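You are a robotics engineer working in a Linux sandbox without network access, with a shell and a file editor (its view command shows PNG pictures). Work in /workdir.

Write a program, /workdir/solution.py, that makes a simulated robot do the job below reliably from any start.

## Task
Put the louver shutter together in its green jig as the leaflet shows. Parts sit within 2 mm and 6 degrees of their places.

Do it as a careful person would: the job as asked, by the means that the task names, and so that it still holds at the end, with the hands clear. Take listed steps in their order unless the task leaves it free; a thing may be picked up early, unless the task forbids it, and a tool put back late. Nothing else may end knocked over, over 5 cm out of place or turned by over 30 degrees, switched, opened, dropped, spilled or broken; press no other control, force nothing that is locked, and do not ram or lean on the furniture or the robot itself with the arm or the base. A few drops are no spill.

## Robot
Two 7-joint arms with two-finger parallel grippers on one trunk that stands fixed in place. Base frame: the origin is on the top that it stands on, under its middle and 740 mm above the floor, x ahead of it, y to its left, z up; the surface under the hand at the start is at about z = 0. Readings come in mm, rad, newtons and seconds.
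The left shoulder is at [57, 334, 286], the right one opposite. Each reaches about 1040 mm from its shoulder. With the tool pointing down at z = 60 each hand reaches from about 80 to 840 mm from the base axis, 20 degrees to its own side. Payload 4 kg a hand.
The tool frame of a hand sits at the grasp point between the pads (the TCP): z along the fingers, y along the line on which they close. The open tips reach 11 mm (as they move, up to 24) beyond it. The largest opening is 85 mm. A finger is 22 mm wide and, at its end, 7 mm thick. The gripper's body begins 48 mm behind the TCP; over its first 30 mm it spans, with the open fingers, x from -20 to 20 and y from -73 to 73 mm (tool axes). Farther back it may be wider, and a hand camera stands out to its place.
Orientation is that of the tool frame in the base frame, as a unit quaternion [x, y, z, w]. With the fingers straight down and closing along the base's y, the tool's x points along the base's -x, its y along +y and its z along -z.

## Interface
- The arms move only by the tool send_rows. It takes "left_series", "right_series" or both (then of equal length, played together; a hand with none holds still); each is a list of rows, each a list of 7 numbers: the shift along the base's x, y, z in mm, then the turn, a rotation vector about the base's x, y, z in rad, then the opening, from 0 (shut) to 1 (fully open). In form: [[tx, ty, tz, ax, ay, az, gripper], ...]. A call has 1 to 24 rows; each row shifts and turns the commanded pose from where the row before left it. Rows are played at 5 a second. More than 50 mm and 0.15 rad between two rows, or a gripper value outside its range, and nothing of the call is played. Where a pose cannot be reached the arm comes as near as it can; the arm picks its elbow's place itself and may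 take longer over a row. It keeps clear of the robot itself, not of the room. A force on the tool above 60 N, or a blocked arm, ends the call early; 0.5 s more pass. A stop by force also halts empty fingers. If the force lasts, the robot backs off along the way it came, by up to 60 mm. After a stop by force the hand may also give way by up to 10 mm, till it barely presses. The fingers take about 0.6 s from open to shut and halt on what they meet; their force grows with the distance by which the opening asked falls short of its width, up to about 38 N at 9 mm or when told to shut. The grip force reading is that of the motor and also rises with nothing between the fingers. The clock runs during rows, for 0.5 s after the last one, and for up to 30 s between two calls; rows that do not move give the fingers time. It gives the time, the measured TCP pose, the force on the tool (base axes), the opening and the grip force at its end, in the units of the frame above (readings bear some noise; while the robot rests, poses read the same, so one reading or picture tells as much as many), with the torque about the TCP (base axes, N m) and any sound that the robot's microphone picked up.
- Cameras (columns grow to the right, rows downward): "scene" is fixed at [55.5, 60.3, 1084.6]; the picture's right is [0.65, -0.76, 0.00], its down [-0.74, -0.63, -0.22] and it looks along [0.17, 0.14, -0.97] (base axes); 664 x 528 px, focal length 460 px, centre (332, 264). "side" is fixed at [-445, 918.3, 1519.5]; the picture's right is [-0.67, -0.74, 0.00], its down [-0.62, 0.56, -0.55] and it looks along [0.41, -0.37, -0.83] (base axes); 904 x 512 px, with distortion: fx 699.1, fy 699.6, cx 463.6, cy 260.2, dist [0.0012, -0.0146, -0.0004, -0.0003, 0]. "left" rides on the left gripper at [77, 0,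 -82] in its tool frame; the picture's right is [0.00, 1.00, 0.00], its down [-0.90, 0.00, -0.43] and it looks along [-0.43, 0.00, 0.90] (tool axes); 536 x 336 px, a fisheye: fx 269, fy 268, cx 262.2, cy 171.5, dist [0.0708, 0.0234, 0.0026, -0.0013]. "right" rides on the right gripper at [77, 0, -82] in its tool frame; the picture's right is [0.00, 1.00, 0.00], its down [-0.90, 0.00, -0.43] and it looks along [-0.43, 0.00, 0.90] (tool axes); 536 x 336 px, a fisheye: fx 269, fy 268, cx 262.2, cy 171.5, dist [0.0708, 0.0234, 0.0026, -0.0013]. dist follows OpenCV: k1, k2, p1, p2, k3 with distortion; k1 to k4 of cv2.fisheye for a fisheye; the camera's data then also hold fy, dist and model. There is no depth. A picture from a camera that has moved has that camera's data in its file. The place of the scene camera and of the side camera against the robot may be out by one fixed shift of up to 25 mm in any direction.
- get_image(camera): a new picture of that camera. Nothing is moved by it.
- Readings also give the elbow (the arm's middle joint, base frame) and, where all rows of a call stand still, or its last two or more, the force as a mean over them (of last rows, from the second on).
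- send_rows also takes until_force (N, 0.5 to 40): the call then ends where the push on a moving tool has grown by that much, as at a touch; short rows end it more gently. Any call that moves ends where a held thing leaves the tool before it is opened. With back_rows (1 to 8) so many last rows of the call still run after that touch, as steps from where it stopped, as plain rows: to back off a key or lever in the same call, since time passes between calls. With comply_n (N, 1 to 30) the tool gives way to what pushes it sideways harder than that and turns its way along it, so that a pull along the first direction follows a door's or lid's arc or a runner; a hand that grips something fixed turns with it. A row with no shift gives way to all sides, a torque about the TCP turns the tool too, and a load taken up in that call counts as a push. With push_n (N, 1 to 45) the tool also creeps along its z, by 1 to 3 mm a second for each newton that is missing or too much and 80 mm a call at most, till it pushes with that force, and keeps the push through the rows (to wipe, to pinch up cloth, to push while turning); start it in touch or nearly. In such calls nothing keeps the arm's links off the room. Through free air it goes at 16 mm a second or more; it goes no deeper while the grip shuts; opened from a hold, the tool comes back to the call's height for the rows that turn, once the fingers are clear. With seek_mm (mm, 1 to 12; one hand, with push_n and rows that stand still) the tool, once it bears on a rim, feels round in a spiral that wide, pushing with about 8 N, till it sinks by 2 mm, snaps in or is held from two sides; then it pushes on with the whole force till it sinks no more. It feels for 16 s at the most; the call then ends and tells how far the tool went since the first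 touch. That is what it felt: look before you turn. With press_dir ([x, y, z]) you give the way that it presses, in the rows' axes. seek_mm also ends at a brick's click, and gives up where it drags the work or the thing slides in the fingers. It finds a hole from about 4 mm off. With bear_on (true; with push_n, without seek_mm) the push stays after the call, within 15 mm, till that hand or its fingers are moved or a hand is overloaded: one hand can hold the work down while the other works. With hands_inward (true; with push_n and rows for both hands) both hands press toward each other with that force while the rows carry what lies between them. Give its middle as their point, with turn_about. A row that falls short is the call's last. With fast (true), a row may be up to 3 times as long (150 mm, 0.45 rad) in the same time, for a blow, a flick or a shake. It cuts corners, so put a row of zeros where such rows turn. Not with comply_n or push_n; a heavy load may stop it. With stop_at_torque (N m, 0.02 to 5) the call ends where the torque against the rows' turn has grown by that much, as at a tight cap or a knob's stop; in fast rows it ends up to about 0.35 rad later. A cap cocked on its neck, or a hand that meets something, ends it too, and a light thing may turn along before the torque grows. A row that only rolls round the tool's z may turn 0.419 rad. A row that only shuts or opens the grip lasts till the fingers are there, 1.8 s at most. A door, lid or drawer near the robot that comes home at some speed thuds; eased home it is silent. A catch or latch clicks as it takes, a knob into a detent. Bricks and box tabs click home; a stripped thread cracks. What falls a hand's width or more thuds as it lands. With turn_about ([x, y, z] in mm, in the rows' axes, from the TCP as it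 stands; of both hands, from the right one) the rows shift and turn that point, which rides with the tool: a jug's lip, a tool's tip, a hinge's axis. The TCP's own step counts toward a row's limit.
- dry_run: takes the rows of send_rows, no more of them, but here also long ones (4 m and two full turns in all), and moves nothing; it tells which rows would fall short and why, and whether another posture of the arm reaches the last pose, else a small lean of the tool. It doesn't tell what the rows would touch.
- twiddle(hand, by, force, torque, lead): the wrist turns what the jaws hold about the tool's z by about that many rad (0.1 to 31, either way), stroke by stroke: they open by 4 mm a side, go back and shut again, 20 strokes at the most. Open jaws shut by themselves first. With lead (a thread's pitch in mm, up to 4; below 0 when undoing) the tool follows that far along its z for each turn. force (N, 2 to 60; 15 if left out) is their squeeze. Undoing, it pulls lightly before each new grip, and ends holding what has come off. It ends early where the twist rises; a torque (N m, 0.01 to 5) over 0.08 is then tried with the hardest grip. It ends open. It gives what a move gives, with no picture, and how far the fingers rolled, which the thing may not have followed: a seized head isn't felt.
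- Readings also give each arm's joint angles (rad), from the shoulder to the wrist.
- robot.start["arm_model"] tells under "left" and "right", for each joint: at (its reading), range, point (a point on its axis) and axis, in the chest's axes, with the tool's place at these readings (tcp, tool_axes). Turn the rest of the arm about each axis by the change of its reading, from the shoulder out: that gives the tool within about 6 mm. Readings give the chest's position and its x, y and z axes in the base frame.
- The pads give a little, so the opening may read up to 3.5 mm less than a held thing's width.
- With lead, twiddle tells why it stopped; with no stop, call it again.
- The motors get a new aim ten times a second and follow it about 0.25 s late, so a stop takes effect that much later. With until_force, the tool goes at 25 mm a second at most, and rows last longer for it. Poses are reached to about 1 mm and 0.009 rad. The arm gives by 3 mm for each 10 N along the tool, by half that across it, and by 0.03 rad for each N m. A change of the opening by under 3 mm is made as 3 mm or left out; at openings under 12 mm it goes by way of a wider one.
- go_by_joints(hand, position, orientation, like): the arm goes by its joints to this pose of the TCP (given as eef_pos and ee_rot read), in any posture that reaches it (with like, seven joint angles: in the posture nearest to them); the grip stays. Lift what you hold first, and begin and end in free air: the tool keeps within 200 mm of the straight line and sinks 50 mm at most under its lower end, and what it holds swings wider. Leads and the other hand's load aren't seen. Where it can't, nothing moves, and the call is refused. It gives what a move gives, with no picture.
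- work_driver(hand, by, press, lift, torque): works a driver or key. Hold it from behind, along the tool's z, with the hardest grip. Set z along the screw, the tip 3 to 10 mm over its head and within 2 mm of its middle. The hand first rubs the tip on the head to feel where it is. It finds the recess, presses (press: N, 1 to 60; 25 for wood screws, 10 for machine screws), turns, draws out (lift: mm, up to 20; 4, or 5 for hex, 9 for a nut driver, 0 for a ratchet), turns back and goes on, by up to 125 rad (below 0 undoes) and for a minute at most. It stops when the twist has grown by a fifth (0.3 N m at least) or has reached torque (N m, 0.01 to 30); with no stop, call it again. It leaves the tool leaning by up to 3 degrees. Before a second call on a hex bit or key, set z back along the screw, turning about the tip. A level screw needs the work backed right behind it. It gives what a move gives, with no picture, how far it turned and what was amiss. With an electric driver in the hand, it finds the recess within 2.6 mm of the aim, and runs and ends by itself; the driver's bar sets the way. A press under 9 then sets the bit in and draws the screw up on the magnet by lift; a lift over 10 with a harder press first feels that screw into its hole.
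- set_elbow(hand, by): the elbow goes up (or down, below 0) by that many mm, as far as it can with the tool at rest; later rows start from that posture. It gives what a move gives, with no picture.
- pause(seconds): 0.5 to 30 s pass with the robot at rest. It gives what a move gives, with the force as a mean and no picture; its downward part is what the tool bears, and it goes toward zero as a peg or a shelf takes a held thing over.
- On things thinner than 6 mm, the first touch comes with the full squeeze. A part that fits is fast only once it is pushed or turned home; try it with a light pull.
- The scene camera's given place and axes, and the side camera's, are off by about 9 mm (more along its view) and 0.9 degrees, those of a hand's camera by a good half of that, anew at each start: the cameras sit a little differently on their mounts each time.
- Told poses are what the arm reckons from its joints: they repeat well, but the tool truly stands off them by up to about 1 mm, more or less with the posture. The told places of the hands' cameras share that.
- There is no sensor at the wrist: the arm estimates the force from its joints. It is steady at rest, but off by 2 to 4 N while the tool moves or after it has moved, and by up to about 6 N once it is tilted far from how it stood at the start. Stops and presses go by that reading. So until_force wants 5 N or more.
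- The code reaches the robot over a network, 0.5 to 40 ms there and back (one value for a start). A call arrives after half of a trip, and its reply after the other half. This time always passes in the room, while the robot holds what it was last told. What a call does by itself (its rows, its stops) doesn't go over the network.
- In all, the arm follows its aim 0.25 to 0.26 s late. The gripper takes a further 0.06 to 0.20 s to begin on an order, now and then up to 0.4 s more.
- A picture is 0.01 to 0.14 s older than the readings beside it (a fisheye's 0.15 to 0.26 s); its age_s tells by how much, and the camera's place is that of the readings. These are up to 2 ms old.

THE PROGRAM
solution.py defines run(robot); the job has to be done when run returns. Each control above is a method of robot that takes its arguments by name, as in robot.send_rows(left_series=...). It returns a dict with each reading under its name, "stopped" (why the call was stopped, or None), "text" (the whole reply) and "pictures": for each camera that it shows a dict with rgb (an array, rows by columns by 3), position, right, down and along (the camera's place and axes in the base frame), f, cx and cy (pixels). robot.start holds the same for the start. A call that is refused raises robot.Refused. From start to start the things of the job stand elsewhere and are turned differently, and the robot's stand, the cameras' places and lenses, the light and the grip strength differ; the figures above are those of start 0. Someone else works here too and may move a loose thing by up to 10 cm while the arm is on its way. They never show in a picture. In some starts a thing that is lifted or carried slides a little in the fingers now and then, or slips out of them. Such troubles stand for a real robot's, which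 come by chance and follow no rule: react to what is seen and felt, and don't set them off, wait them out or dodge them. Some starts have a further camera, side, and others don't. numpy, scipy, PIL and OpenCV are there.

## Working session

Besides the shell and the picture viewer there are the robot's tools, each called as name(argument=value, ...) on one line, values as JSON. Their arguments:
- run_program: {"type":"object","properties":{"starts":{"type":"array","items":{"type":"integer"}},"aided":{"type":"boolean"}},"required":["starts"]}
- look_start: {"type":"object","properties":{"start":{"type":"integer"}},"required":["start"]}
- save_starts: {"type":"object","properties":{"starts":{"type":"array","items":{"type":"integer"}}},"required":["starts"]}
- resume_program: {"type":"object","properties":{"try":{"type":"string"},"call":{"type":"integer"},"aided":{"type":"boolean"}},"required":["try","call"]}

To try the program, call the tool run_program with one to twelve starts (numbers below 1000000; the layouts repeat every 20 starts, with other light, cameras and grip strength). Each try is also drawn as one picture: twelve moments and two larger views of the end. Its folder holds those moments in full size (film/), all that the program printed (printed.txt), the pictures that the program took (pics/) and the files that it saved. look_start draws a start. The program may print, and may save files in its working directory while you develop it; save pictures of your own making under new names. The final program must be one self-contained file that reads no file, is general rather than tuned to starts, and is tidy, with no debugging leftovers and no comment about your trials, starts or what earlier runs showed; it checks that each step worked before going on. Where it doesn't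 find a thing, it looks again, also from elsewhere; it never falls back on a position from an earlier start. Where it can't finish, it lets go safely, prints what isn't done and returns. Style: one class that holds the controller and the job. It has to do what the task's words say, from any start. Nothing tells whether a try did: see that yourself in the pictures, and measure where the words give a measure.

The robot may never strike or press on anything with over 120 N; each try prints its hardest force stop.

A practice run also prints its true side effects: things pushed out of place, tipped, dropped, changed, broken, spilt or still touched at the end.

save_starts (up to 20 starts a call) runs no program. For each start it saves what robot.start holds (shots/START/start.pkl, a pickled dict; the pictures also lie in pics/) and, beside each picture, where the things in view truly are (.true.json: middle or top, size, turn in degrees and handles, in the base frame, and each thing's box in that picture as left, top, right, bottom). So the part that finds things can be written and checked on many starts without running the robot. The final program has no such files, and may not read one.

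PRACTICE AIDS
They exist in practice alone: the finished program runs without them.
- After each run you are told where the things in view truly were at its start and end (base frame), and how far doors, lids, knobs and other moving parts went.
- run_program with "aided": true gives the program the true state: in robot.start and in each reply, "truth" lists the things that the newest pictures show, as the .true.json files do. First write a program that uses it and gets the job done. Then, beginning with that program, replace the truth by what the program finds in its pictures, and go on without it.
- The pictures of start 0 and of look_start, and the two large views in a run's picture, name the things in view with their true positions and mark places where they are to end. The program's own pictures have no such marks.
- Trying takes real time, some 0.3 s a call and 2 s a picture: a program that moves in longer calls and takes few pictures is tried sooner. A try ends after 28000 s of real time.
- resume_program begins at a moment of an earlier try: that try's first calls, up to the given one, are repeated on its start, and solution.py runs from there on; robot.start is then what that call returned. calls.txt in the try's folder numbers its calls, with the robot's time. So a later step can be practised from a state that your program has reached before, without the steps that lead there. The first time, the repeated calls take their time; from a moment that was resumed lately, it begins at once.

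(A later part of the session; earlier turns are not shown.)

```bash
cd /workdir; wc -l src/*.py; cat src/a_geometry.py
```

```text
   381 src/a_geometry.py
   211 src/b_vision.py
   271 src/c_detect.py
   243 src/d_parts.py
    68 src/dev.py
   855 src/e_class.py
     4 src/z_run.py
  2033 total
"""Assemble the louver shutter in its jig.

The hand cameras are calibrated on the jig, every part is located by fitting its
edges to the pictures, and each is measured again in the hand before it is seated.
Lengths are in mm and angles in degrees unless a name says otherwise; a pose is a
4 x 4 matrix.
"""
import functools
import heapq
import itertools
from collections import Counter
from types import SimpleNamespace as Record

import cv2
import numpy as np
from numpy.linalg import inv as inverse
from scipy.linalg import block_diag
from scipy.ndimage import gaussian_filter1d, label, maximum_filter
from scipy.spatial import ConvexHull, Delaunay
from scipy.spatial.distance import cdist
from scipy.spatial.transform import Rotation

X, Y, Z = np.eye(3)
UPRIGHT = np.eye(4)


# ---------------------------------------------------------------- poses and solids

def shift(x=0.0, y=0.0, z=0.0):
    pose = np.eye(4)
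    pose[:3, 3] = x, y, z
    return pose


def spin(axis, degrees):
    pose = np.eye(4)
    pose[:3, :3] = Rotation.from_rotvec(np.radians(degrees) * axis).as_matrix()
    return pose


def transform(pose, points):
    return points @ pose[:3, :3].T + pose[:3, 3]


def moved(pose, step, turn=None):
    """The pose shifted, and turned about its own origin, along the base axes."""
    out = pose.copy()
    out[:3, 3] += step
    if turn is not None:
        out[:3, :3] = Rotation.from_rotvec(turn).as_matrix() @ pose[:3, :3]
    return out


def offset(start, end):
    """Shift (mm) and rotation vector (rad) along the base axes from one pose to another."""
    turn = Rotation.from_matrix(end[:3, :3] @ start[:3, :3].T).as_rotvec()
    return np.r_[end[:3, 3] - start[:3, 3], turn]


def gap(start, end):
    """Distance and angle between two poses."""
    step = offset(start, end)
    return np.linalg.norm(step[:3]), np.degrees(np.linalg.norm(step[3:]))


def wrap(degrees):
    return (degrees + 180.0) % 360.0 - 180.0


def unit(vectors):
    return vectors / (np.linalg.norm(vectors, axis=-1, keepdims=True) + 1e-12)


def blend(start, end, yaw=0.0, stride=35.0):
    """Poses from start (left out) to end, turning by about `yaw` round the vertical."""
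    rest = offset(moved(start, 0, np.radians(yaw) * Z), end)
    tilt = spin(Z, -yaw)[:3, :3] @ rest[3:]
    angle = abs(np.radians(yaw)) + np.linalg.norm(tilt)
    count = int(np.ceil(max(np.linalg.norm(rest[:3]) / stride, angle / 0.13, 1)))
    shares = np.arange(1, count + 1)[:, None] / count
    turns = Rotation.from_rotvec(shares * np.radians(yaw) * Z) * Rotation.from_rotvec(shares * tilt)
    poses = np.tile(start, (count, 1, 1))
    poses[:, :3, :3] = turns.as_matrix() @ start[:3, :3]
    poses[:, :3, 3] += shares * rest[:3]
    return list(poses)


def heading(start, end):
    """The shorter turn round the vertical from one pose to another."""
    turn = Rotation.from_matrix(end[:3, :3] @ start[:3, :3].T).as_quat()
    return wrap(2 * np.degrees(np.arctan2(turn[2], turn[3])))


def upright(tool, share=1.0):
    """The tool turned by that share of the way toward pointing straight down."""
    return moved(tool, 0, share * Rotation.align_vectors([-Z], [tool[:3, 2]])[0].as_rotvec())


def box(x0, x1, y0, y1, z0, z1):
    return np.sort([[x0, y0, z0], [x1, y1, z1]], axis=0).astype(float)


def block(length, width, z0, z1):
    """A box round the z axis."""
    return box(-length / 2, length / 2, -width / 2, width / 2, z0, z1)


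def solids(pairs):
    """Axes, centres and half sizes of all boxes of (pose, boxes) pairs."""
    axes, centres, halves = [np.zeros((0, 3, 3))], [np.zeros((0, 3))], [np.zeros((0, 3))]
    for pose, boxes in pairs:
        axes.append(np.tile(pose[:3, :3], (len(boxes), 1, 1)))
        centres.append(transform(pose, boxes.mean(1)))
        halves.append((boxes[:, 1] - boxes[:, 0]) / 2)
    return np.concatenate(axes), np.concatenate(centres), np.concatenate(halves)


def distances(points, scene):
    """Signed distance of each point from each box, as boxes by points."""
    axes, centres, halves = scene
    over = np.abs((points[None] - centres[:, None]) @ axes) - halves[:, None]
    return np.linalg.norm(np.maximum(over, 0), axis=2) + np.minimum(over.max(2), 0)


def clearance(points, scene, enough=30.0):
    """Least distance of the points from the boxes, counted up to `enough`."""
    axes, centres, halves = scene
    extent = (np.abs(axes) @ halves[..., None])[..., 0] + enough
    near = ((centres - extent < points.max(0)) & (centres + extent > points.min(0))).all(1)
    return distances(points, (axes[near], centres[near], halves[near])).min(initial=enough)


def swept(points, step):
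    """The points at a dozen stages of a straight shift."""
    return (points + np.linspace(0, 1, 12)[:, None, None] * step).reshape(-1, 3)


def entries(eye, points, scene, grow):
    """At what share of the way from the eye to each point each box (grown by so much) is entered."""
    axes, centres, halves = scene
    origin = (eye - centres)[:, None] @ axes
    rays = (points - eye)[None] @ axes + 1e-9
    size = halves[:, None] + grow
    first, second = (-size - origin) / rays, (size - origin) / rays
    enter, leave = np.minimum(first, second).max(2), np.maximum(first, second).min(2)
    return np.where((enter < leave) & (enter > 0), enter, np.inf)


def hidden(eye, points, scene, grow=-0.4):
    """Which points a box hides from the eye."""
    return (entries(eye, points, scene, grow) < 1).any(0)


def skin(boxes, spacing):
    """Points spread over the surfaces of the boxes."""
    points = []
    for low, high in boxes:
        ticks = [np.linspace(a, b, int(np.ceil((b - a) / spacing)) + 1) for a, b in zip(low, high)]
        grid = np.stack(np.meshgrid(*ticks), -1).reshape(-1, 3)
        points.append(grid[(np.isclose(grid, low) | np.isclose(grid, high)).any(1)])
    return np.concatenate(points)


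# ---------------------------------------------------------------- shapes
# An edge sample is a row: point, tangent, the normals of both faces, their widths.

def line(start, end, normals=(Z, Z), widths=(99, 99), spacing=3.0):
    """Samples along a straight edge."""
    start, end = np.array(start, float), np.array(end, float)
    count = max(2, round(np.linalg.norm(end - start) / spacing))
    points = start + np.outer((np.arange(count) + 0.5) / count, end - start)
    return np.c_[points, np.tile(np.r_[unit(end - start), *normals, widths], (count, 1))]


def ring(x, y, z, radius, normal=Z, count=14):
    """Samples round the rim of a hole."""
    angles = np.linspace(0, 2 * np.pi, count, endpoint=False)
    spokes = np.c_[np.cos(angles), np.sin(angles), 0 * angles]
    return np.c_[[x, y, z] + radius * spokes, np.cross(Z, spokes),
                 np.tile(np.r_[normal, normal, 99, 99], (len(angles), 1))]


def box_edges(boxes, count=None):
    """Samples of the edges that the union of the boxes shows; `count` on each, if given."""
    samples = []
    for low, high in boxes:
        middle, half = (low + high) / 2, (high - low) / 2
        for (i, j, k), a, b in itertools.product([(0, 1, 2), (1, 2, 0), (2, 0, 1)], (-1, 1), (-1, 1)):
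            along, one, two = np.eye(3)[i], a * np.eye(3)[j], b * np.eye(3)[k]
            centre, reach = middle + one * half + two * half, along * (half[i] - 0.8)
            spacing = 2 * (half[i] - 0.8) / count if count else 3.0 if half[i] < 25 else 6.0
            samples.append(line(centre - reach, centre + reach, (one, two), (2 * half[k], 2 * half[j]), spacing))
    samples = np.concatenate(samples)
    scene = solids([(np.eye(4), np.array(boxes))])
    filled = sum(distances(samples[:, :3] + 0.2 * (a * samples[:, 6:9] + b * samples[:, 9:12]),
                           scene).min(0) < 0 for a in (-1, 1) for b in (-1, 1))
    return samples[filled % 2 == 1]


def shape(boxes, edges=None, marks=()):
    """Boxes to keep clear of, and edge samples to look for."""
    edges = box_edges(boxes) if edges is None else edges
    return Record(boxes=np.array(boxes), edges=np.concatenate([edges, *marks]))


JIG_HEIGHT, JIG_PAD = 12.0, 4.0
FRAME_HEIGHT = 28.0
PEG_X, PEG_Y, PEG_FOOT = 78.0, 130.0, 3.0
PEG_LENGTH, PEG_RADIUS = 38.0, 4.85
SLOT_PITCH, SLOT_SLANT = 29.0, 40.0
SLAT = block(136.8, 5.85, -13, 13)
RACK_PITCH = 28.0
LEAFLET_SLANT = 30.0


def holes(x, low, high, radius):
    return [ring(end, 0, z, radius, normal) for end in (-x, x) for z, normal in ((low, -Z), (high, Z))]


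def stile_shape(side):
    """A stile whose slots open toward side * y; the one with side = 1 bears the hinges."""
    boxes = [block(300, 34, -14, 0), block(219, 34, 0, 14)]
    edges = box_edges(boxes)
    in_mouth = np.abs((edges[:, 0] - 10 + SLOT_PITCH / 2) % SLOT_PITCH - SLOT_PITCH / 2) < 5.2
    edges = edges[~(in_mouth & (edges[:, 1] * side > 16.9) & (edges[:, 2] > 13.9))]
    marks = holes(PEG_Y, -14, 0, 4.9)
    slope, face, back = np.tan(np.radians(SLOT_SLANT)), 17 * side, 9 * side
    for mouth in 10 + SLOT_PITCH * np.arange(-3, 4):
        marks.append(line((mouth - 3.5, back, 14), (mouth + 3.5, back, 14), spacing=2.5))
        for x in (mouth - 4.25, mouth + 4.25):
            marks.append(line((x, back + side, 14), (x, face - side, 14), spacing=2.0))
            marks.append(line((x - 2 * slope, face, 12), (x - 18 * slope, face, -4),
                              (side * Y, side * Y), spacing=5.0))
    if side > 0:
        hinges = [box(65 * end, 105 * end, -22.5, -17, 6.5, 12.5) for end in (-1, 1)]
        barrels = box_edges(hinges)
        marks.append(barrels[barrels[:, 1] < -18])
        boxes = boxes + hinges
    return shape(boxes, edges, marks)


def jig_shape():
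    """The origin is on the plate's top; the hinge side lies toward -x."""
    boxes = [block(238, 344.3, -JIG_HEIGHT, 0), block(122.2, 201, 0, JIG_PAD - 1.6)]
    for a, b in itertools.product((-1, 1), repeat=2):
        boxes += [box(96 * a, 111 * a, 116 * b, 150.3 * b, 0, 9.6),
                  box(65.4 * a, 94.8 * a, 151.3 * b, 164.6 * b, 0, 9.6)]
    return shape(boxes, marks=[ring(0, 161.4 * end, 0, 4) for end in (-1, 1)])


def leaflet_shape():
    """The board runs up z from its lower edge; the stand and the space behind count as solid."""
    corners = [(0, -210, 300), (0, -210, 0), (0, 210, 0), (0, 210, 300)]
    edges = [line(a, b, (-X, -X), spacing=10) for a, b in zip(corners, corners[1:])]
    return shape([box(0, 170, -210, 210, 0, 300)], np.concatenate(edges))


SHAPES = {
    "jig": jig_shape(),
    "jig plate": shape(jig_shape().boxes[:2]),
    "leaflet": leaflet_shape(),
    "wall": shape([box(190, 400, -1200, 1200, 0, 1200)]),
    "rack": shape([block(50, 215, 0, 9)] + [block(50, 20, 9, 18) + (0, RACK_PITCH * k, 0) for k in np.arange(-3.5, 4)]),
    "full rack": shape([block(50, 215, 0, 18)] + [SLAT + (0, RACK_PITCH * k, 22) for k in range(-3, 4)]),
    "peg block": shape([block(34, 160, 0, 20)], marks=[ring(0, y, 20, 5) for y in (-54, -18, 18, 54)]),
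    "hinge stile": stile_shape(1),
    "plain stile": stile_shape(-1),
    "rail": shape([block(190, 40, 0, 14), block(121, 40, -14, 0)], marks=holes(PEG_X, 0, 14, 5.5)),
    "cover": shape([block(300, 34, -4.5, 4.5)], marks=holes(PEG_Y, -4.5, 4.5, 5.8)),
    "slat": shape([SLAT], box_edges([SLAT], 12)),
    "peg": shape([block(9, 9, -PEG_LENGTH / 2, PEG_LENGTH / 2)]),
}


def long_axis(kind):
    """From a part's middle to one of its ends."""
    half = SHAPES[kind].boxes[0, 1]
    return half * (half == half.max())


def peg_outline(eye):
    """Edge samples of a chamfered peg's silhouette as seen from the eye (peg frame)."""
    half = PEG_LENGTH / 2
    rims = np.concatenate([ring(0, 0, end * z, radius, count=28)[:, :3] for end in (-1, 1)
                           for z, radius in ((half, PEG_RADIUS - 1.3), (half - 1.3, PEG_RADIUS))])
    sight = unit(eye)
    rims = transform(spin(Z, np.degrees(np.arctan2(sight[1], sight[0])) + 90), rims)
    across = unit(np.cross(sight, Z + 1e-3 * X))
    rays = rims - eye
    flat = rays @ np.c_[across, np.cross(sight, across)] / (rays @ sight)[:, None]
    hull = rims[ConvexHull(flat).vertices]
    sides = np.roll(hull, -1, 0) - hull
    counts = np.maximum(np.linalg.norm(sides, axis=1).round().astype(int), 1)
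    shares = np.concatenate([(np.arange(count) + 0.5) / count for count in counts])
    hull, sides = np.repeat(hull, counts, 0), np.repeat(sides, counts, 0)
    return np.c_[hull + shares[:, None] * sides, unit(sides), np.tile(np.r_[sight, sight, 99, 99], (len(hull), 1))]


def thing(kind, pose):
    """A stray thing may lie anyhow; a held one has a grip (its pose in the tool frame) and a gripped width."""
    return Record(key=object(), kind=kind, pose=pose, evidence=0.0, stray=False, grip=None, width=None)


def bodies(things):
    """The things as (pose, boxes) pairs."""
    return [(item.pose, SHAPES[item.kind].boxes) for item in things]


# ---------------------------------------------------------------- the robot's own shape

HANDS = ("left", "right")
SIDE = {"left": 1, "right": -1}
FULL_OPENING = 85.0
DOWN = spin(Y, 180)
CAMERA = shift(77, 0, -82)
BOXES_BEHIND_CAMERA = 5
EASY_ROLL, ROLL_LIMIT = 130.0, 160.0
AIM_STEP = np.repeat([0.9, np.radians(0.5)], 3)
TABLE = np.array([box(-400, 1200, -1200, 1200, -100, 0)])
UPPER_ARM, FOREARM, WRIST_TO_TCP = 420.8, 314.3, 310.0
TRUNK = np.array([box(-55, 55, -55, 55, 0, 70), box(-110, 80, -40, 40, 70, 120),
                  box(-70, 30, -28, 28, 120, 1000),
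                  box(5, 112, 278, 382, 0, 500), box(5, 112, -382, -278, 0, 500)])


def other(hand):
    return HANDS[hand == "left"]


def shoulder(hand):
    return np.array([60.0, 330.0 * SIDE[hand], 286.0])


def fingertip(opening):
    """How far the fingertips reach beyond the TCP."""
    return np.sqrt(57 ** 2 - (opening / 2 - 5.5) ** 2) - 32.6


def gripper_boxes(opening):
    """Fingers (the first four boxes), links, body, camera and wrist in the tool frame."""
    half, tip, spread = opening / 2, fingertip(opening), opening / FULL_OPENING
    fingers, links = [], []
    for side in (-1, 1):
        fingers += [box(-11, 11, side * half, side * (half + 7), tip - 38, tip),
                    box(-10, 10, side * (half + 7), side * (half + 13), tip - 38, tip - 5.5)]
        inner = np.linspace((half + 8, tip - 43), (13, -85), 5)
        outer = np.linspace((half + 25, tip - 50), (57 + 9 * spread, -63 - 24 * spread), 6)
        links += [box(-width, width, side * (y - 7), side * (y + 7), z - 7, z + 7)
                  for width, chain in ((19.5, inner), (13, outer)) for y, z in chain]
        links.append(box(-13, 13, side * (half + 7), side * (half + 24), tip - 54, tip - 40))
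    body = [block(40, 50, -70, -48), block(40, 84, -105, -70), block(76, 76, -145, -103),
            box(-57, -33, -17, 17, -120, -84), box(35, 98, -15, 15, -122, -84),
            box(30, 82, -50, 50, -172, -138), block(80, 80, -350, -145)]
    return np.array(fingers + links + body)


def limb(start, end, radius):
    """A (pose, boxes) pair round a straight arm link."""
    pose = shift(*start)
    pose[:3, :3] = Rotation.align_vectors([unit(end - start)], [Z])[0].as_matrix()
    return pose, np.array([block(2 * radius, 2 * radius, -radius, np.linalg.norm(end - start) + radius)])


def posture(hand, tools):
    """The arm with its elbow up at each tool pose: strain (above 1 beyond its limits), wrist roll, elbow height."""
    tools = np.reshape(tools, (-1, 4, 4))
    reach = tools[:, :3, 3] - WRIST_TO_TCP * tools[:, :3, 2] - shoulder(hand)
    span, line_up, outward = np.linalg.norm(reach, axis=1), unit(reach), unit(reach * [1, 1, 0])
    along = np.clip((span ** 2 + UPPER_ARM ** 2 - FOREARM ** 2) / (2 * span), 0, UPPER_ARM)[:, None]
    elbow = along * line_up + np.sqrt(UPPER_ARM ** 2 - along ** 2) * unit(Z - line_up[:, 2:] * line_up)
    forearm = unit(reach - elbow)
    x, y, z = np.einsum("ni,nij->jn", forearm, tools[:, :3, :3])
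    tilt, bend, roll = np.degrees([np.arctan2((elbow * outward).sum(1), elbow[:, 2]), np.arccos(z), np.arctan2(-y, x)])
    twist = (np.cross(tools[:, :3, 2], forearm) * np.cross(Z, outward)).sum(1)
    strain = np.max([(330 - span) / 72, (span - 620) / 100, (24 - tilt) / 15,
                     (bend - 90) / 22, (38 - bend) / 20, 0.7 + 2 * twist], axis=0, initial=0)
    return Record(strain=strain, roll=roll, elbow=elbow[:, 2] + shoulder(hand)[2])


import warnings; warnings.simplefilter('ignore')  #dbg
def pv(p): return '(%.1f %.1f %.1f | %.1f %.1f %.1f)' % (*p[:3, 3], *Rotation.from_matrix(p[:3, :3]).as_euler('xyz', degrees=True))  #dbg
```

```bash
cd /workdir; cat src/d_parts.py; cat /tmp/cl2.py; cat /tmp/cl.py
```

```text
# ---------------------------------------------------------------- the parts and their places

def grips_on(face, width, top, leans, offsets, depths, landmark=0, cost=0.0):
    """Grips across the y of a frame in the part, from above its z; each choice is listed best first.

    The landmark is the x of a feature that the camera has to see while the part is held.
    """
    grips = []
    for flip, lean, (a, along), (d, depth) in itertools.product((0, 180), leans, enumerate(offsets), enumerate(depths)):
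        tips = shift(along, 0, top - depth + 11 * abs(np.sin(np.radians(lean))))
        tool = tips @ spin(Z, flip) @ DOWN @ spin(Y, lean) @ shift(z=-fingertip(width))
        marks = transform(inverse(tool @ CAMERA), np.array([[-landmark, 0, top], [landmark, 0, top]]))
        angles = np.degrees(np.arctan2(-marks[:, 0], marks[:, 2]))
        if not landmark or ((angles > -3) & (angles < 30)).any():
            grips.append(Record(tool=face @ tool, width=width, seats=face is UPRIGHT,
                                cost=cost + ((lean - leans[0]) / 20) ** 2 + 0.15 * a + 0.6 * d))
    return grips


def fallen_grips(rolls, width, top, depths):
    """Grips on a bar that has rolled over by one of these angles."""
    return [grip for roll in rolls
            for grip in grips_on(spin(X, roll), width, top, (0, -14, 14), (0, -25, 25, -45, 45, -55, 55), depths)]


def peg_grips():
    """Grips at a peg's end, best with its side toward the camera; for a lying one also across it or from end to end."""
    grips = grips_on(UPRIGHT, 9.7, 19, (0, -15, -30), (0, -4, 4), (17, 13))
    grips += grips_on(UPRIGHT, 9.7, 19, (15, 30), (0, -4, 4), (17, 13), cost=3.0)
    grips += grips_on(spin(Y, 90), 9.7, PEG_RADIUS, (0,), (0, -8, 8, -16, 16, -20, 20), (8,))
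    return grips + grips_on(spin(Y, 90) @ spin(Z, 90), PEG_LENGTH, PEG_RADIUS, (0,), (0, -4, 4, -7.5, 7.5), (8,),
                            cost=MAKESHIFT_COST)


def part(grips, alike, rests, entry, stages=(), shortfalls=(0,), hover=10, leeway=3.5):
    """How a kind of part is handled; it is seated down its own z.

    alike: turns that leave it unchanged; rests: poses in which it is put on the table; entry:
    height over its place where it begins to engage; stages: see `insert`; shortfalls: heights
    over its place at which it may be let go; hover: height over the entry for the last look;
    leeway: how far to the side of its place its middle may be seen to end.
    """
    return Record(grips=sorted(grips, key=lambda grip: grip.cost), alike=np.array(alike), rests=rests,
                  entry=entry, stages=stages, shortfalls=shortfalls, hover=hover, leeway=leeway)


def bar_rests(width, height):
    return [shift(z=(width if roll % 180 else height) / 2) @ spin(X, roll) for roll in (0, 90, -90, 180)]


def stile(side):
    grips = grips_on(UPRIGHT, 34, 14, LEANS, (0, -15, 15, -30, 30, -45, 45), (22, 15, 9), 55)
    grips += fallen_grips((90, -90), 28, 17, (22, 12)) + fallen_grips((180,), 34, 14, (20, 10))
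    return part(grips, [UPRIGHT], bar_rests(34, 28), 10, [(0, 1.8 * side, 0, 0, 6)])


MAKESHIFT_COST = 4.0
WORST_PLAN = 50.0
LEGS_TRIED = 2500
TRAVEL_LEVELS = (48, 58, 70, 90, 125, 190, 280, 380)
MEETING_PLACES = np.array([shift(x, y, z) @ spin(Z, yaw) @ spin(X, roll) for x, y, z, yaw, roll in itertools.product(
    (270, 340, 410), range(-280, 281, 70), (85, 130, 220), (0, -30, 30), (0, -15, 15))])
LEANS = (0, -12, 12, -24, 24, -36, 36)
BOTH_WAYS = [UPRIGHT, spin(Z, 180)]
ANY_WAY = BOTH_WAYS + [spin(X, 180), spin(Y, 180)]
PARTS = {
    "hinge stile": stile(1),
    "plain stile": stile(-1),
    "rail": part(grips_on(UPRIGHT, 40, 14, LEANS, (0, -12, 12, -25, 25, -40, 40), (20, 14, 9), 84)
                 + fallen_grips((90,), 28, 20, (22, 12)) + fallen_grips((180,), 40, 14, (20, 10)),
                 BOTH_WAYS, bar_rests(40, 28), 14, [(-2, 1.5, 4.5, 0, 13), (1.2, 1.5, 2.5, 0, 8)]),
    "cover": part(grips_on(UPRIGHT, 34, 4.5, LEANS, (-45, 45, -55, 55, -70, 70, -85, 85), (7,), 136)
                  + fallen_grips((90,), 9, 17, (18, 10)), ANY_WAY, bar_rests(34, 9)[:2], 13,
                  [(0, 0, 3, 0, 11), (0, 0, 1.5, 0, 7.5), (0, -2.3, 1, 1, 6.5), (0, 2.3, 1, -1, 6.5)],
                  hover=8, leeway=1.6),
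    "slat": part(grips_on(UPRIGHT, 5.6, 13, (-14, -20, -26), (0,), (13, 10, 8))
                 + fallen_grips((90,), 26, 2.9, (4.8,)), ANY_WAY, bar_rests(5.85, 26)[:2], 31,
                 [(-3, -0.3, 6, 0, 28.5), (1.0, -0.3, 3, 0, 22)], (9, 14, 17, 20, 22), 16),
    "peg": part(peg_grips(), [spin(X, flip) @ spin(Z, yaw) for flip in (0, 180) for yaw in range(0, 360, 15)],
                [shift(z=19), shift(z=PEG_RADIUS) @ spin(Y, 90)], FRAME_HEIGHT - PEG_FOOT,
                [(0, 0, 0, 0, 28), (0, 0, 0, 0, 16)], (6.5,), 12),
}


def leaflet_places():
    """The places in the jig's frame, in the leaflet's order.

    Each names the earlier places that it has to match, with the points (x, y) where it meets them.
    """
    def place(name, kind, pose, *joints):
        return Record(name=name, kind=kind, pose=pose, joints=joints, item=None)

    lengthwise, middle = spin(Z, -90), FRAME_HEIGHT / 2
    stiles = {x: place(kind, kind, shift(x, 0, middle) @ lengthwise)
              for kind, x in (("hinge stile", -PEG_X), ("plain stile", PEG_X))}
    rails = {y: place(f"rail {n}", "rail", shift(0, y, middle) @ spin(Z, 180 * (y < 0)),
                      *[(stiles[x], (x, y)) for x in stiles])
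             for n, y in enumerate((PEG_Y, -PEG_Y), 1)}
    pegs = [place(f"peg {n}", "peg", shift(x, y, PEG_FOOT + PEG_LENGTH / 2), (stiles[x], (x, y)), (rails[y], (x, y)))
            for n, (x, y) in enumerate(itertools.product(stiles, rails), 1)]
    slats = [place(f"slat {n}", "slat", shift(0, y, 16) @ spin(X, SLOT_SLANT),
                   *[(stiles[x], (0.85 * x, y)) for x in stiles])
             for n, y in enumerate(SLOT_PITCH * np.arange(3, -4, -1), 1)]
    covers = [place(f"cover {n}", "cover", shift(x, 0, FRAME_HEIGHT + 4.5) @ lengthwise,
                    *[(stiles[x], (x, y)) for y in rails])
              for n, x in enumerate((PEG_X, -PEG_X), 1)]
    return [*stiles.values(), *rails.values(), *pegs, *slats, *covers]


def matching_pose(place, jig, joints=None):
    """Where the part has to go so as to meet the parts that are in already, at all joints or just at these."""
    if not place.joints:
        return jig.pose @ place.pose
    points, errors = [], []
    for earlier, point in joints or place.joints:
        actual = inverse(jig.pose) @ nearest_alike(earlier.item, jig.pose @ earlier.pose)
        points.append(np.r_[point, FRAME_HEIGHT / 2])
        errors.append(transform(actual @ inverse(earlier.pose), points[-1]) - points[-1])
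    span = points[-1] - points[0]
    turn = np.cross(span, errors[-1] - errors[0])[2] / (span @ span + 1)
    return jig.pose @ moved(place.pose, np.mean(errors, axis=0) * [1, 1, 0], turn * Z)


def nearest_alike(item, pose):
    """Of the poses that look the same as the item's own, the nearest to the given one."""
    return min((item.pose @ turn for turn in PARTS[item.kind].alike), key=lambda own: gap(own, pose)[1])


def misfit(item, pose, goal):
    """How far the ends of a part at this pose are from where they belong: to the side, and too high."""
    ends = np.outer((-1, 1), long_axis(item.kind))
    errors = min((transform(inverse(goal) @ pose @ turn, ends) - ends for turn in PARTS[item.kind].alike),
                 key=np.linalg.norm)
    return np.abs(errors[:, :2]).max(), errors[:, 2].max()


@functools.lru_cache(maxsize=64)
def gripper_skin(opening):
    boxes = gripper_boxes(opening)
    return np.r_[skin(boxes[:4], 5.5), skin(boxes[4:], 16)]


def effort(hand, tools):
    """How awkward each of the tool poses is for the arm."""
    arm = posture(hand, tools)
    return np.where((arm.strain > 1) | (np.abs(arm.roll) > ROLL_LIMIT), np.inf,
                    4 * arm.strain ** 3 + (arm.roll / 150) ** 6)


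def crowding(room):
    """The price of passing a thing at this distance."""
    return np.inf if room < -2.5 else 1.5 * max(2.5 - room, 0) ** 2 + 0.02 * max(8 - room, 0)


def stance_at(tool, width, play=5.0, way=None, cost=0.0, shortfall=0):
    """A tool pose at which the fingers shut on or open from a part; the tool comes and goes along `way`."""
    return Record(tool=tool, width=width, opening=width + 2 * play, cost=cost, shortfall=shortfall,
                  way=-tool[:3, 2] if way is None else way)


def best_stance(hand, tools, width, scene, shortfalls=(0,), bound=WORST_PLAN):
    """The best stance among equivalent tool poses; None if none costs less than the bound."""
    tools = tools[tools[:, 2, 2] < -0.55]
    tools = tools[(tools[:, 2, :3] @ gripper_skin(width + 4).T).min(1, initial=0) + tools[:, 2, 3] > -1]
    if not len(tools):
        return None
    ways = unit(Z - tools[:, 2:3, 1] * tools[:, :3, 1])
    raised = tools.copy()
    raised[:, :3, 3] += 50 * ways
    best, efforts = None, np.maximum(effort(hand, tools), effort(hand, raised))
    for n, shortfall, play in itertools.product(np.argsort(efforts), shortfalls, (5, 3.5, 2)):
        cost = efforts[n] + 0.08 * (shortfall - shortfalls[0]) + 0.15 * (5 - play) ** 2
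        for rise in (0, 20, 50):
            if cost < bound:
                pose = moved(tools[n], (shortfall + rise) * ways[n])
                cost += crowding(clearance(transform(pose, gripper_skin(width + 2 * play)), scene, 8))
        if cost < bound:
            best, bound = stance_at(tools[n], width, play, ways[n], cost, shortfall), cost
    return best


def hands_gap(first, second):
    """The least distance between two open grippers, each given as a stance."""
    return min(clearance(transform(one.tool, gripper_skin(one.opening)),
                         solids([(two.tool, gripper_boxes(two.opening))]))
               for one, two in ((first, second), (second, first)))


def meeting_poses(left, right):
    """Poses in the air for a part that the hands hold with these tools, given in its frame."""
    up, across = -left[:3, 2] - right[:3, 2], right[:3, 2] - left[:3, 2]
    level = np.eye(4)
    level[:3, :3] = Rotation.align_vectors([Y, Z], [across, up + 0.01 * left[:3, 0]], [100, 1])[0].as_matrix()
    return MEETING_PLACES @ level


def waypoints(start, goal, points):
    """Poses by which a way may lead, with the points above the table's clutter.

    They come in three groups: straight over the start, anywhere between, straight over the goal.
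    """
    random = np.random.default_rng(0)

    def lifted(pose, level):
        return moved(pose, max(level - transform(pose, points)[:, 2].min(), 0) * Z)

    def strayed(end, spread):
        x, y = random.normal(430, 90), random.uniform(*sorted((start[1, 3], goal[1, 3]))) + random.normal(0, 40)
        return upright(moved(end, spread * ((x, y, end[2, 3]) - end[:3, 3]), spread * random.normal(0, 1.2) * Z),
                       min(2 * spread * random.random(), 1))

    def over(end):
        return list({pose[2, 3]: pose for pose in (lifted(end, level) for level in TRAVEL_LEVELS)}.values())

    return over(start), [lifted(strayed(end, spread), level) for level, end, spread in itertools.product(
        TRAVEL_LEVELS, (start, goal), np.linspace(0.1, 1, 12))], over(goal)


def find_way(hand, start, goal, groups, leg):
    """Best-first search for a short way by the waypoints; `leg` gives the path from pose to pose, or None."""
    first, between, last = ([pose for pose in group if leg(pose, pose)] for group in groups)
    poses = np.array([start, *first, *between, *last, goal])
    features = np.c_[poses[:, :3, 3], 100 * poses[:, :3, 2], 1.5 * posture(hand, poses).roll]
    spans, end = cdist(features, features) + 1, len(poses) - 1
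    queue, paths = [(spans[0, n] + spans[n, end], spans[0, n], 0, n) for n in range(1, len(first) + 1)], {0: []}
    heapq.heapify(queue)
    for _ in range(LEGS_TRIED):
        while queue and queue[0][3] in paths:
            heapq.heappop(queue)
        if not queue:
            break
        _, length, before, here = heapq.heappop(queue)
        path = leg(poses[before], poses[here])
        if path:
            paths[here] = paths[before] + path
            if here == end:
                return paths[here]
            for n in range(1, end + (here >= end - len(last))):
                onward = length + spans[here, n] + 30
                heapq.heappush(queue, (onward + 1.2 * spans[n, end], onward, here, n))
    return None
exec(open('/tmp/dp.py').read().split('def dbg')[0])
log=load('040_start71'); job=mk('040_start71/state_341.pkl'); grip=inverse(P(-5.9,0,26.3,180,14,180))
it=[t for t in job.loose if (t.kind=='slat' and abs(t.pose[1,3]+304)<5)][0]; job.loose=[t for t in job.loose if t is not it]
it.grip=grip; it.width=5.6; job.held={'left':it,'right':None}; job.opening['left']=0.0
job.reading=log[356][2]; goal=job.tool('left'); job.reading=log[355][2]; start=job.tool('left')
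fw=find_way
def find_way(hand,start,goal,groups,leg):
    r=fw(hand,start,goal,groups,leg); print('wanted',leg.keywords,[sum(bool(leg(p,p)) for p in g) for g in groups],[len(g) for g in groups],r and len(r)); return r
t=time.time(); path=job.route('left',goal); print(time.time()-t)
pts=np.r_[gripper_skin(0.0),transform(grip,skin(SHAPES['slat'].boxes,9))]
for p in [start,goal]+[moved(start,z*Z) for z in (10,30,60)]+[moved(goal,z*Z) for z in (10,30,60)]:
    a=posture('left',p); print(pv(p),a.strain,a.roll,round(clearance(transform(p,pts),job.obstacles('left')),1))
print([round(clearance(transform(p,pts),job.obstacles('left')),1) for p in path]); print(posture('left',path).strain)
exec(open('/tmp/dp.py').read().split('def dbg')[0])
log=load('040_start71'); job=mk('040_start71/state_341.pkl'); grip=inverse(P(-5.9,0,26.3,180,14,180))
job.loose=[t for t in job.loose if not (t.kind=='slat' and abs(t.pose[1,3]+304)<5)]
pts=transform(grip,skin(SHAPES['slat'].boxes,2))
for i in (355,356):
    job.reading=[log[j][2] for j in range(i-1,0,-1) if 'left_eef_pos' in log[j][2]][0]; t=job.tool('left')
    for r in log[i][1]['left_series']:
        best=[]
        for s in (0.25,0.5,0.75,1):
            q=moved(t,s*np.array(r[:3]),s*np.array(r[3:6])); best+=[(round(clearance(transform(q,pts),solids(bodies([k]))),1),k.kind) for k in job.things()]
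        t=q; print(i,pv(t),min(best),round(transform(t,pts)[:,2].min(),1))
```

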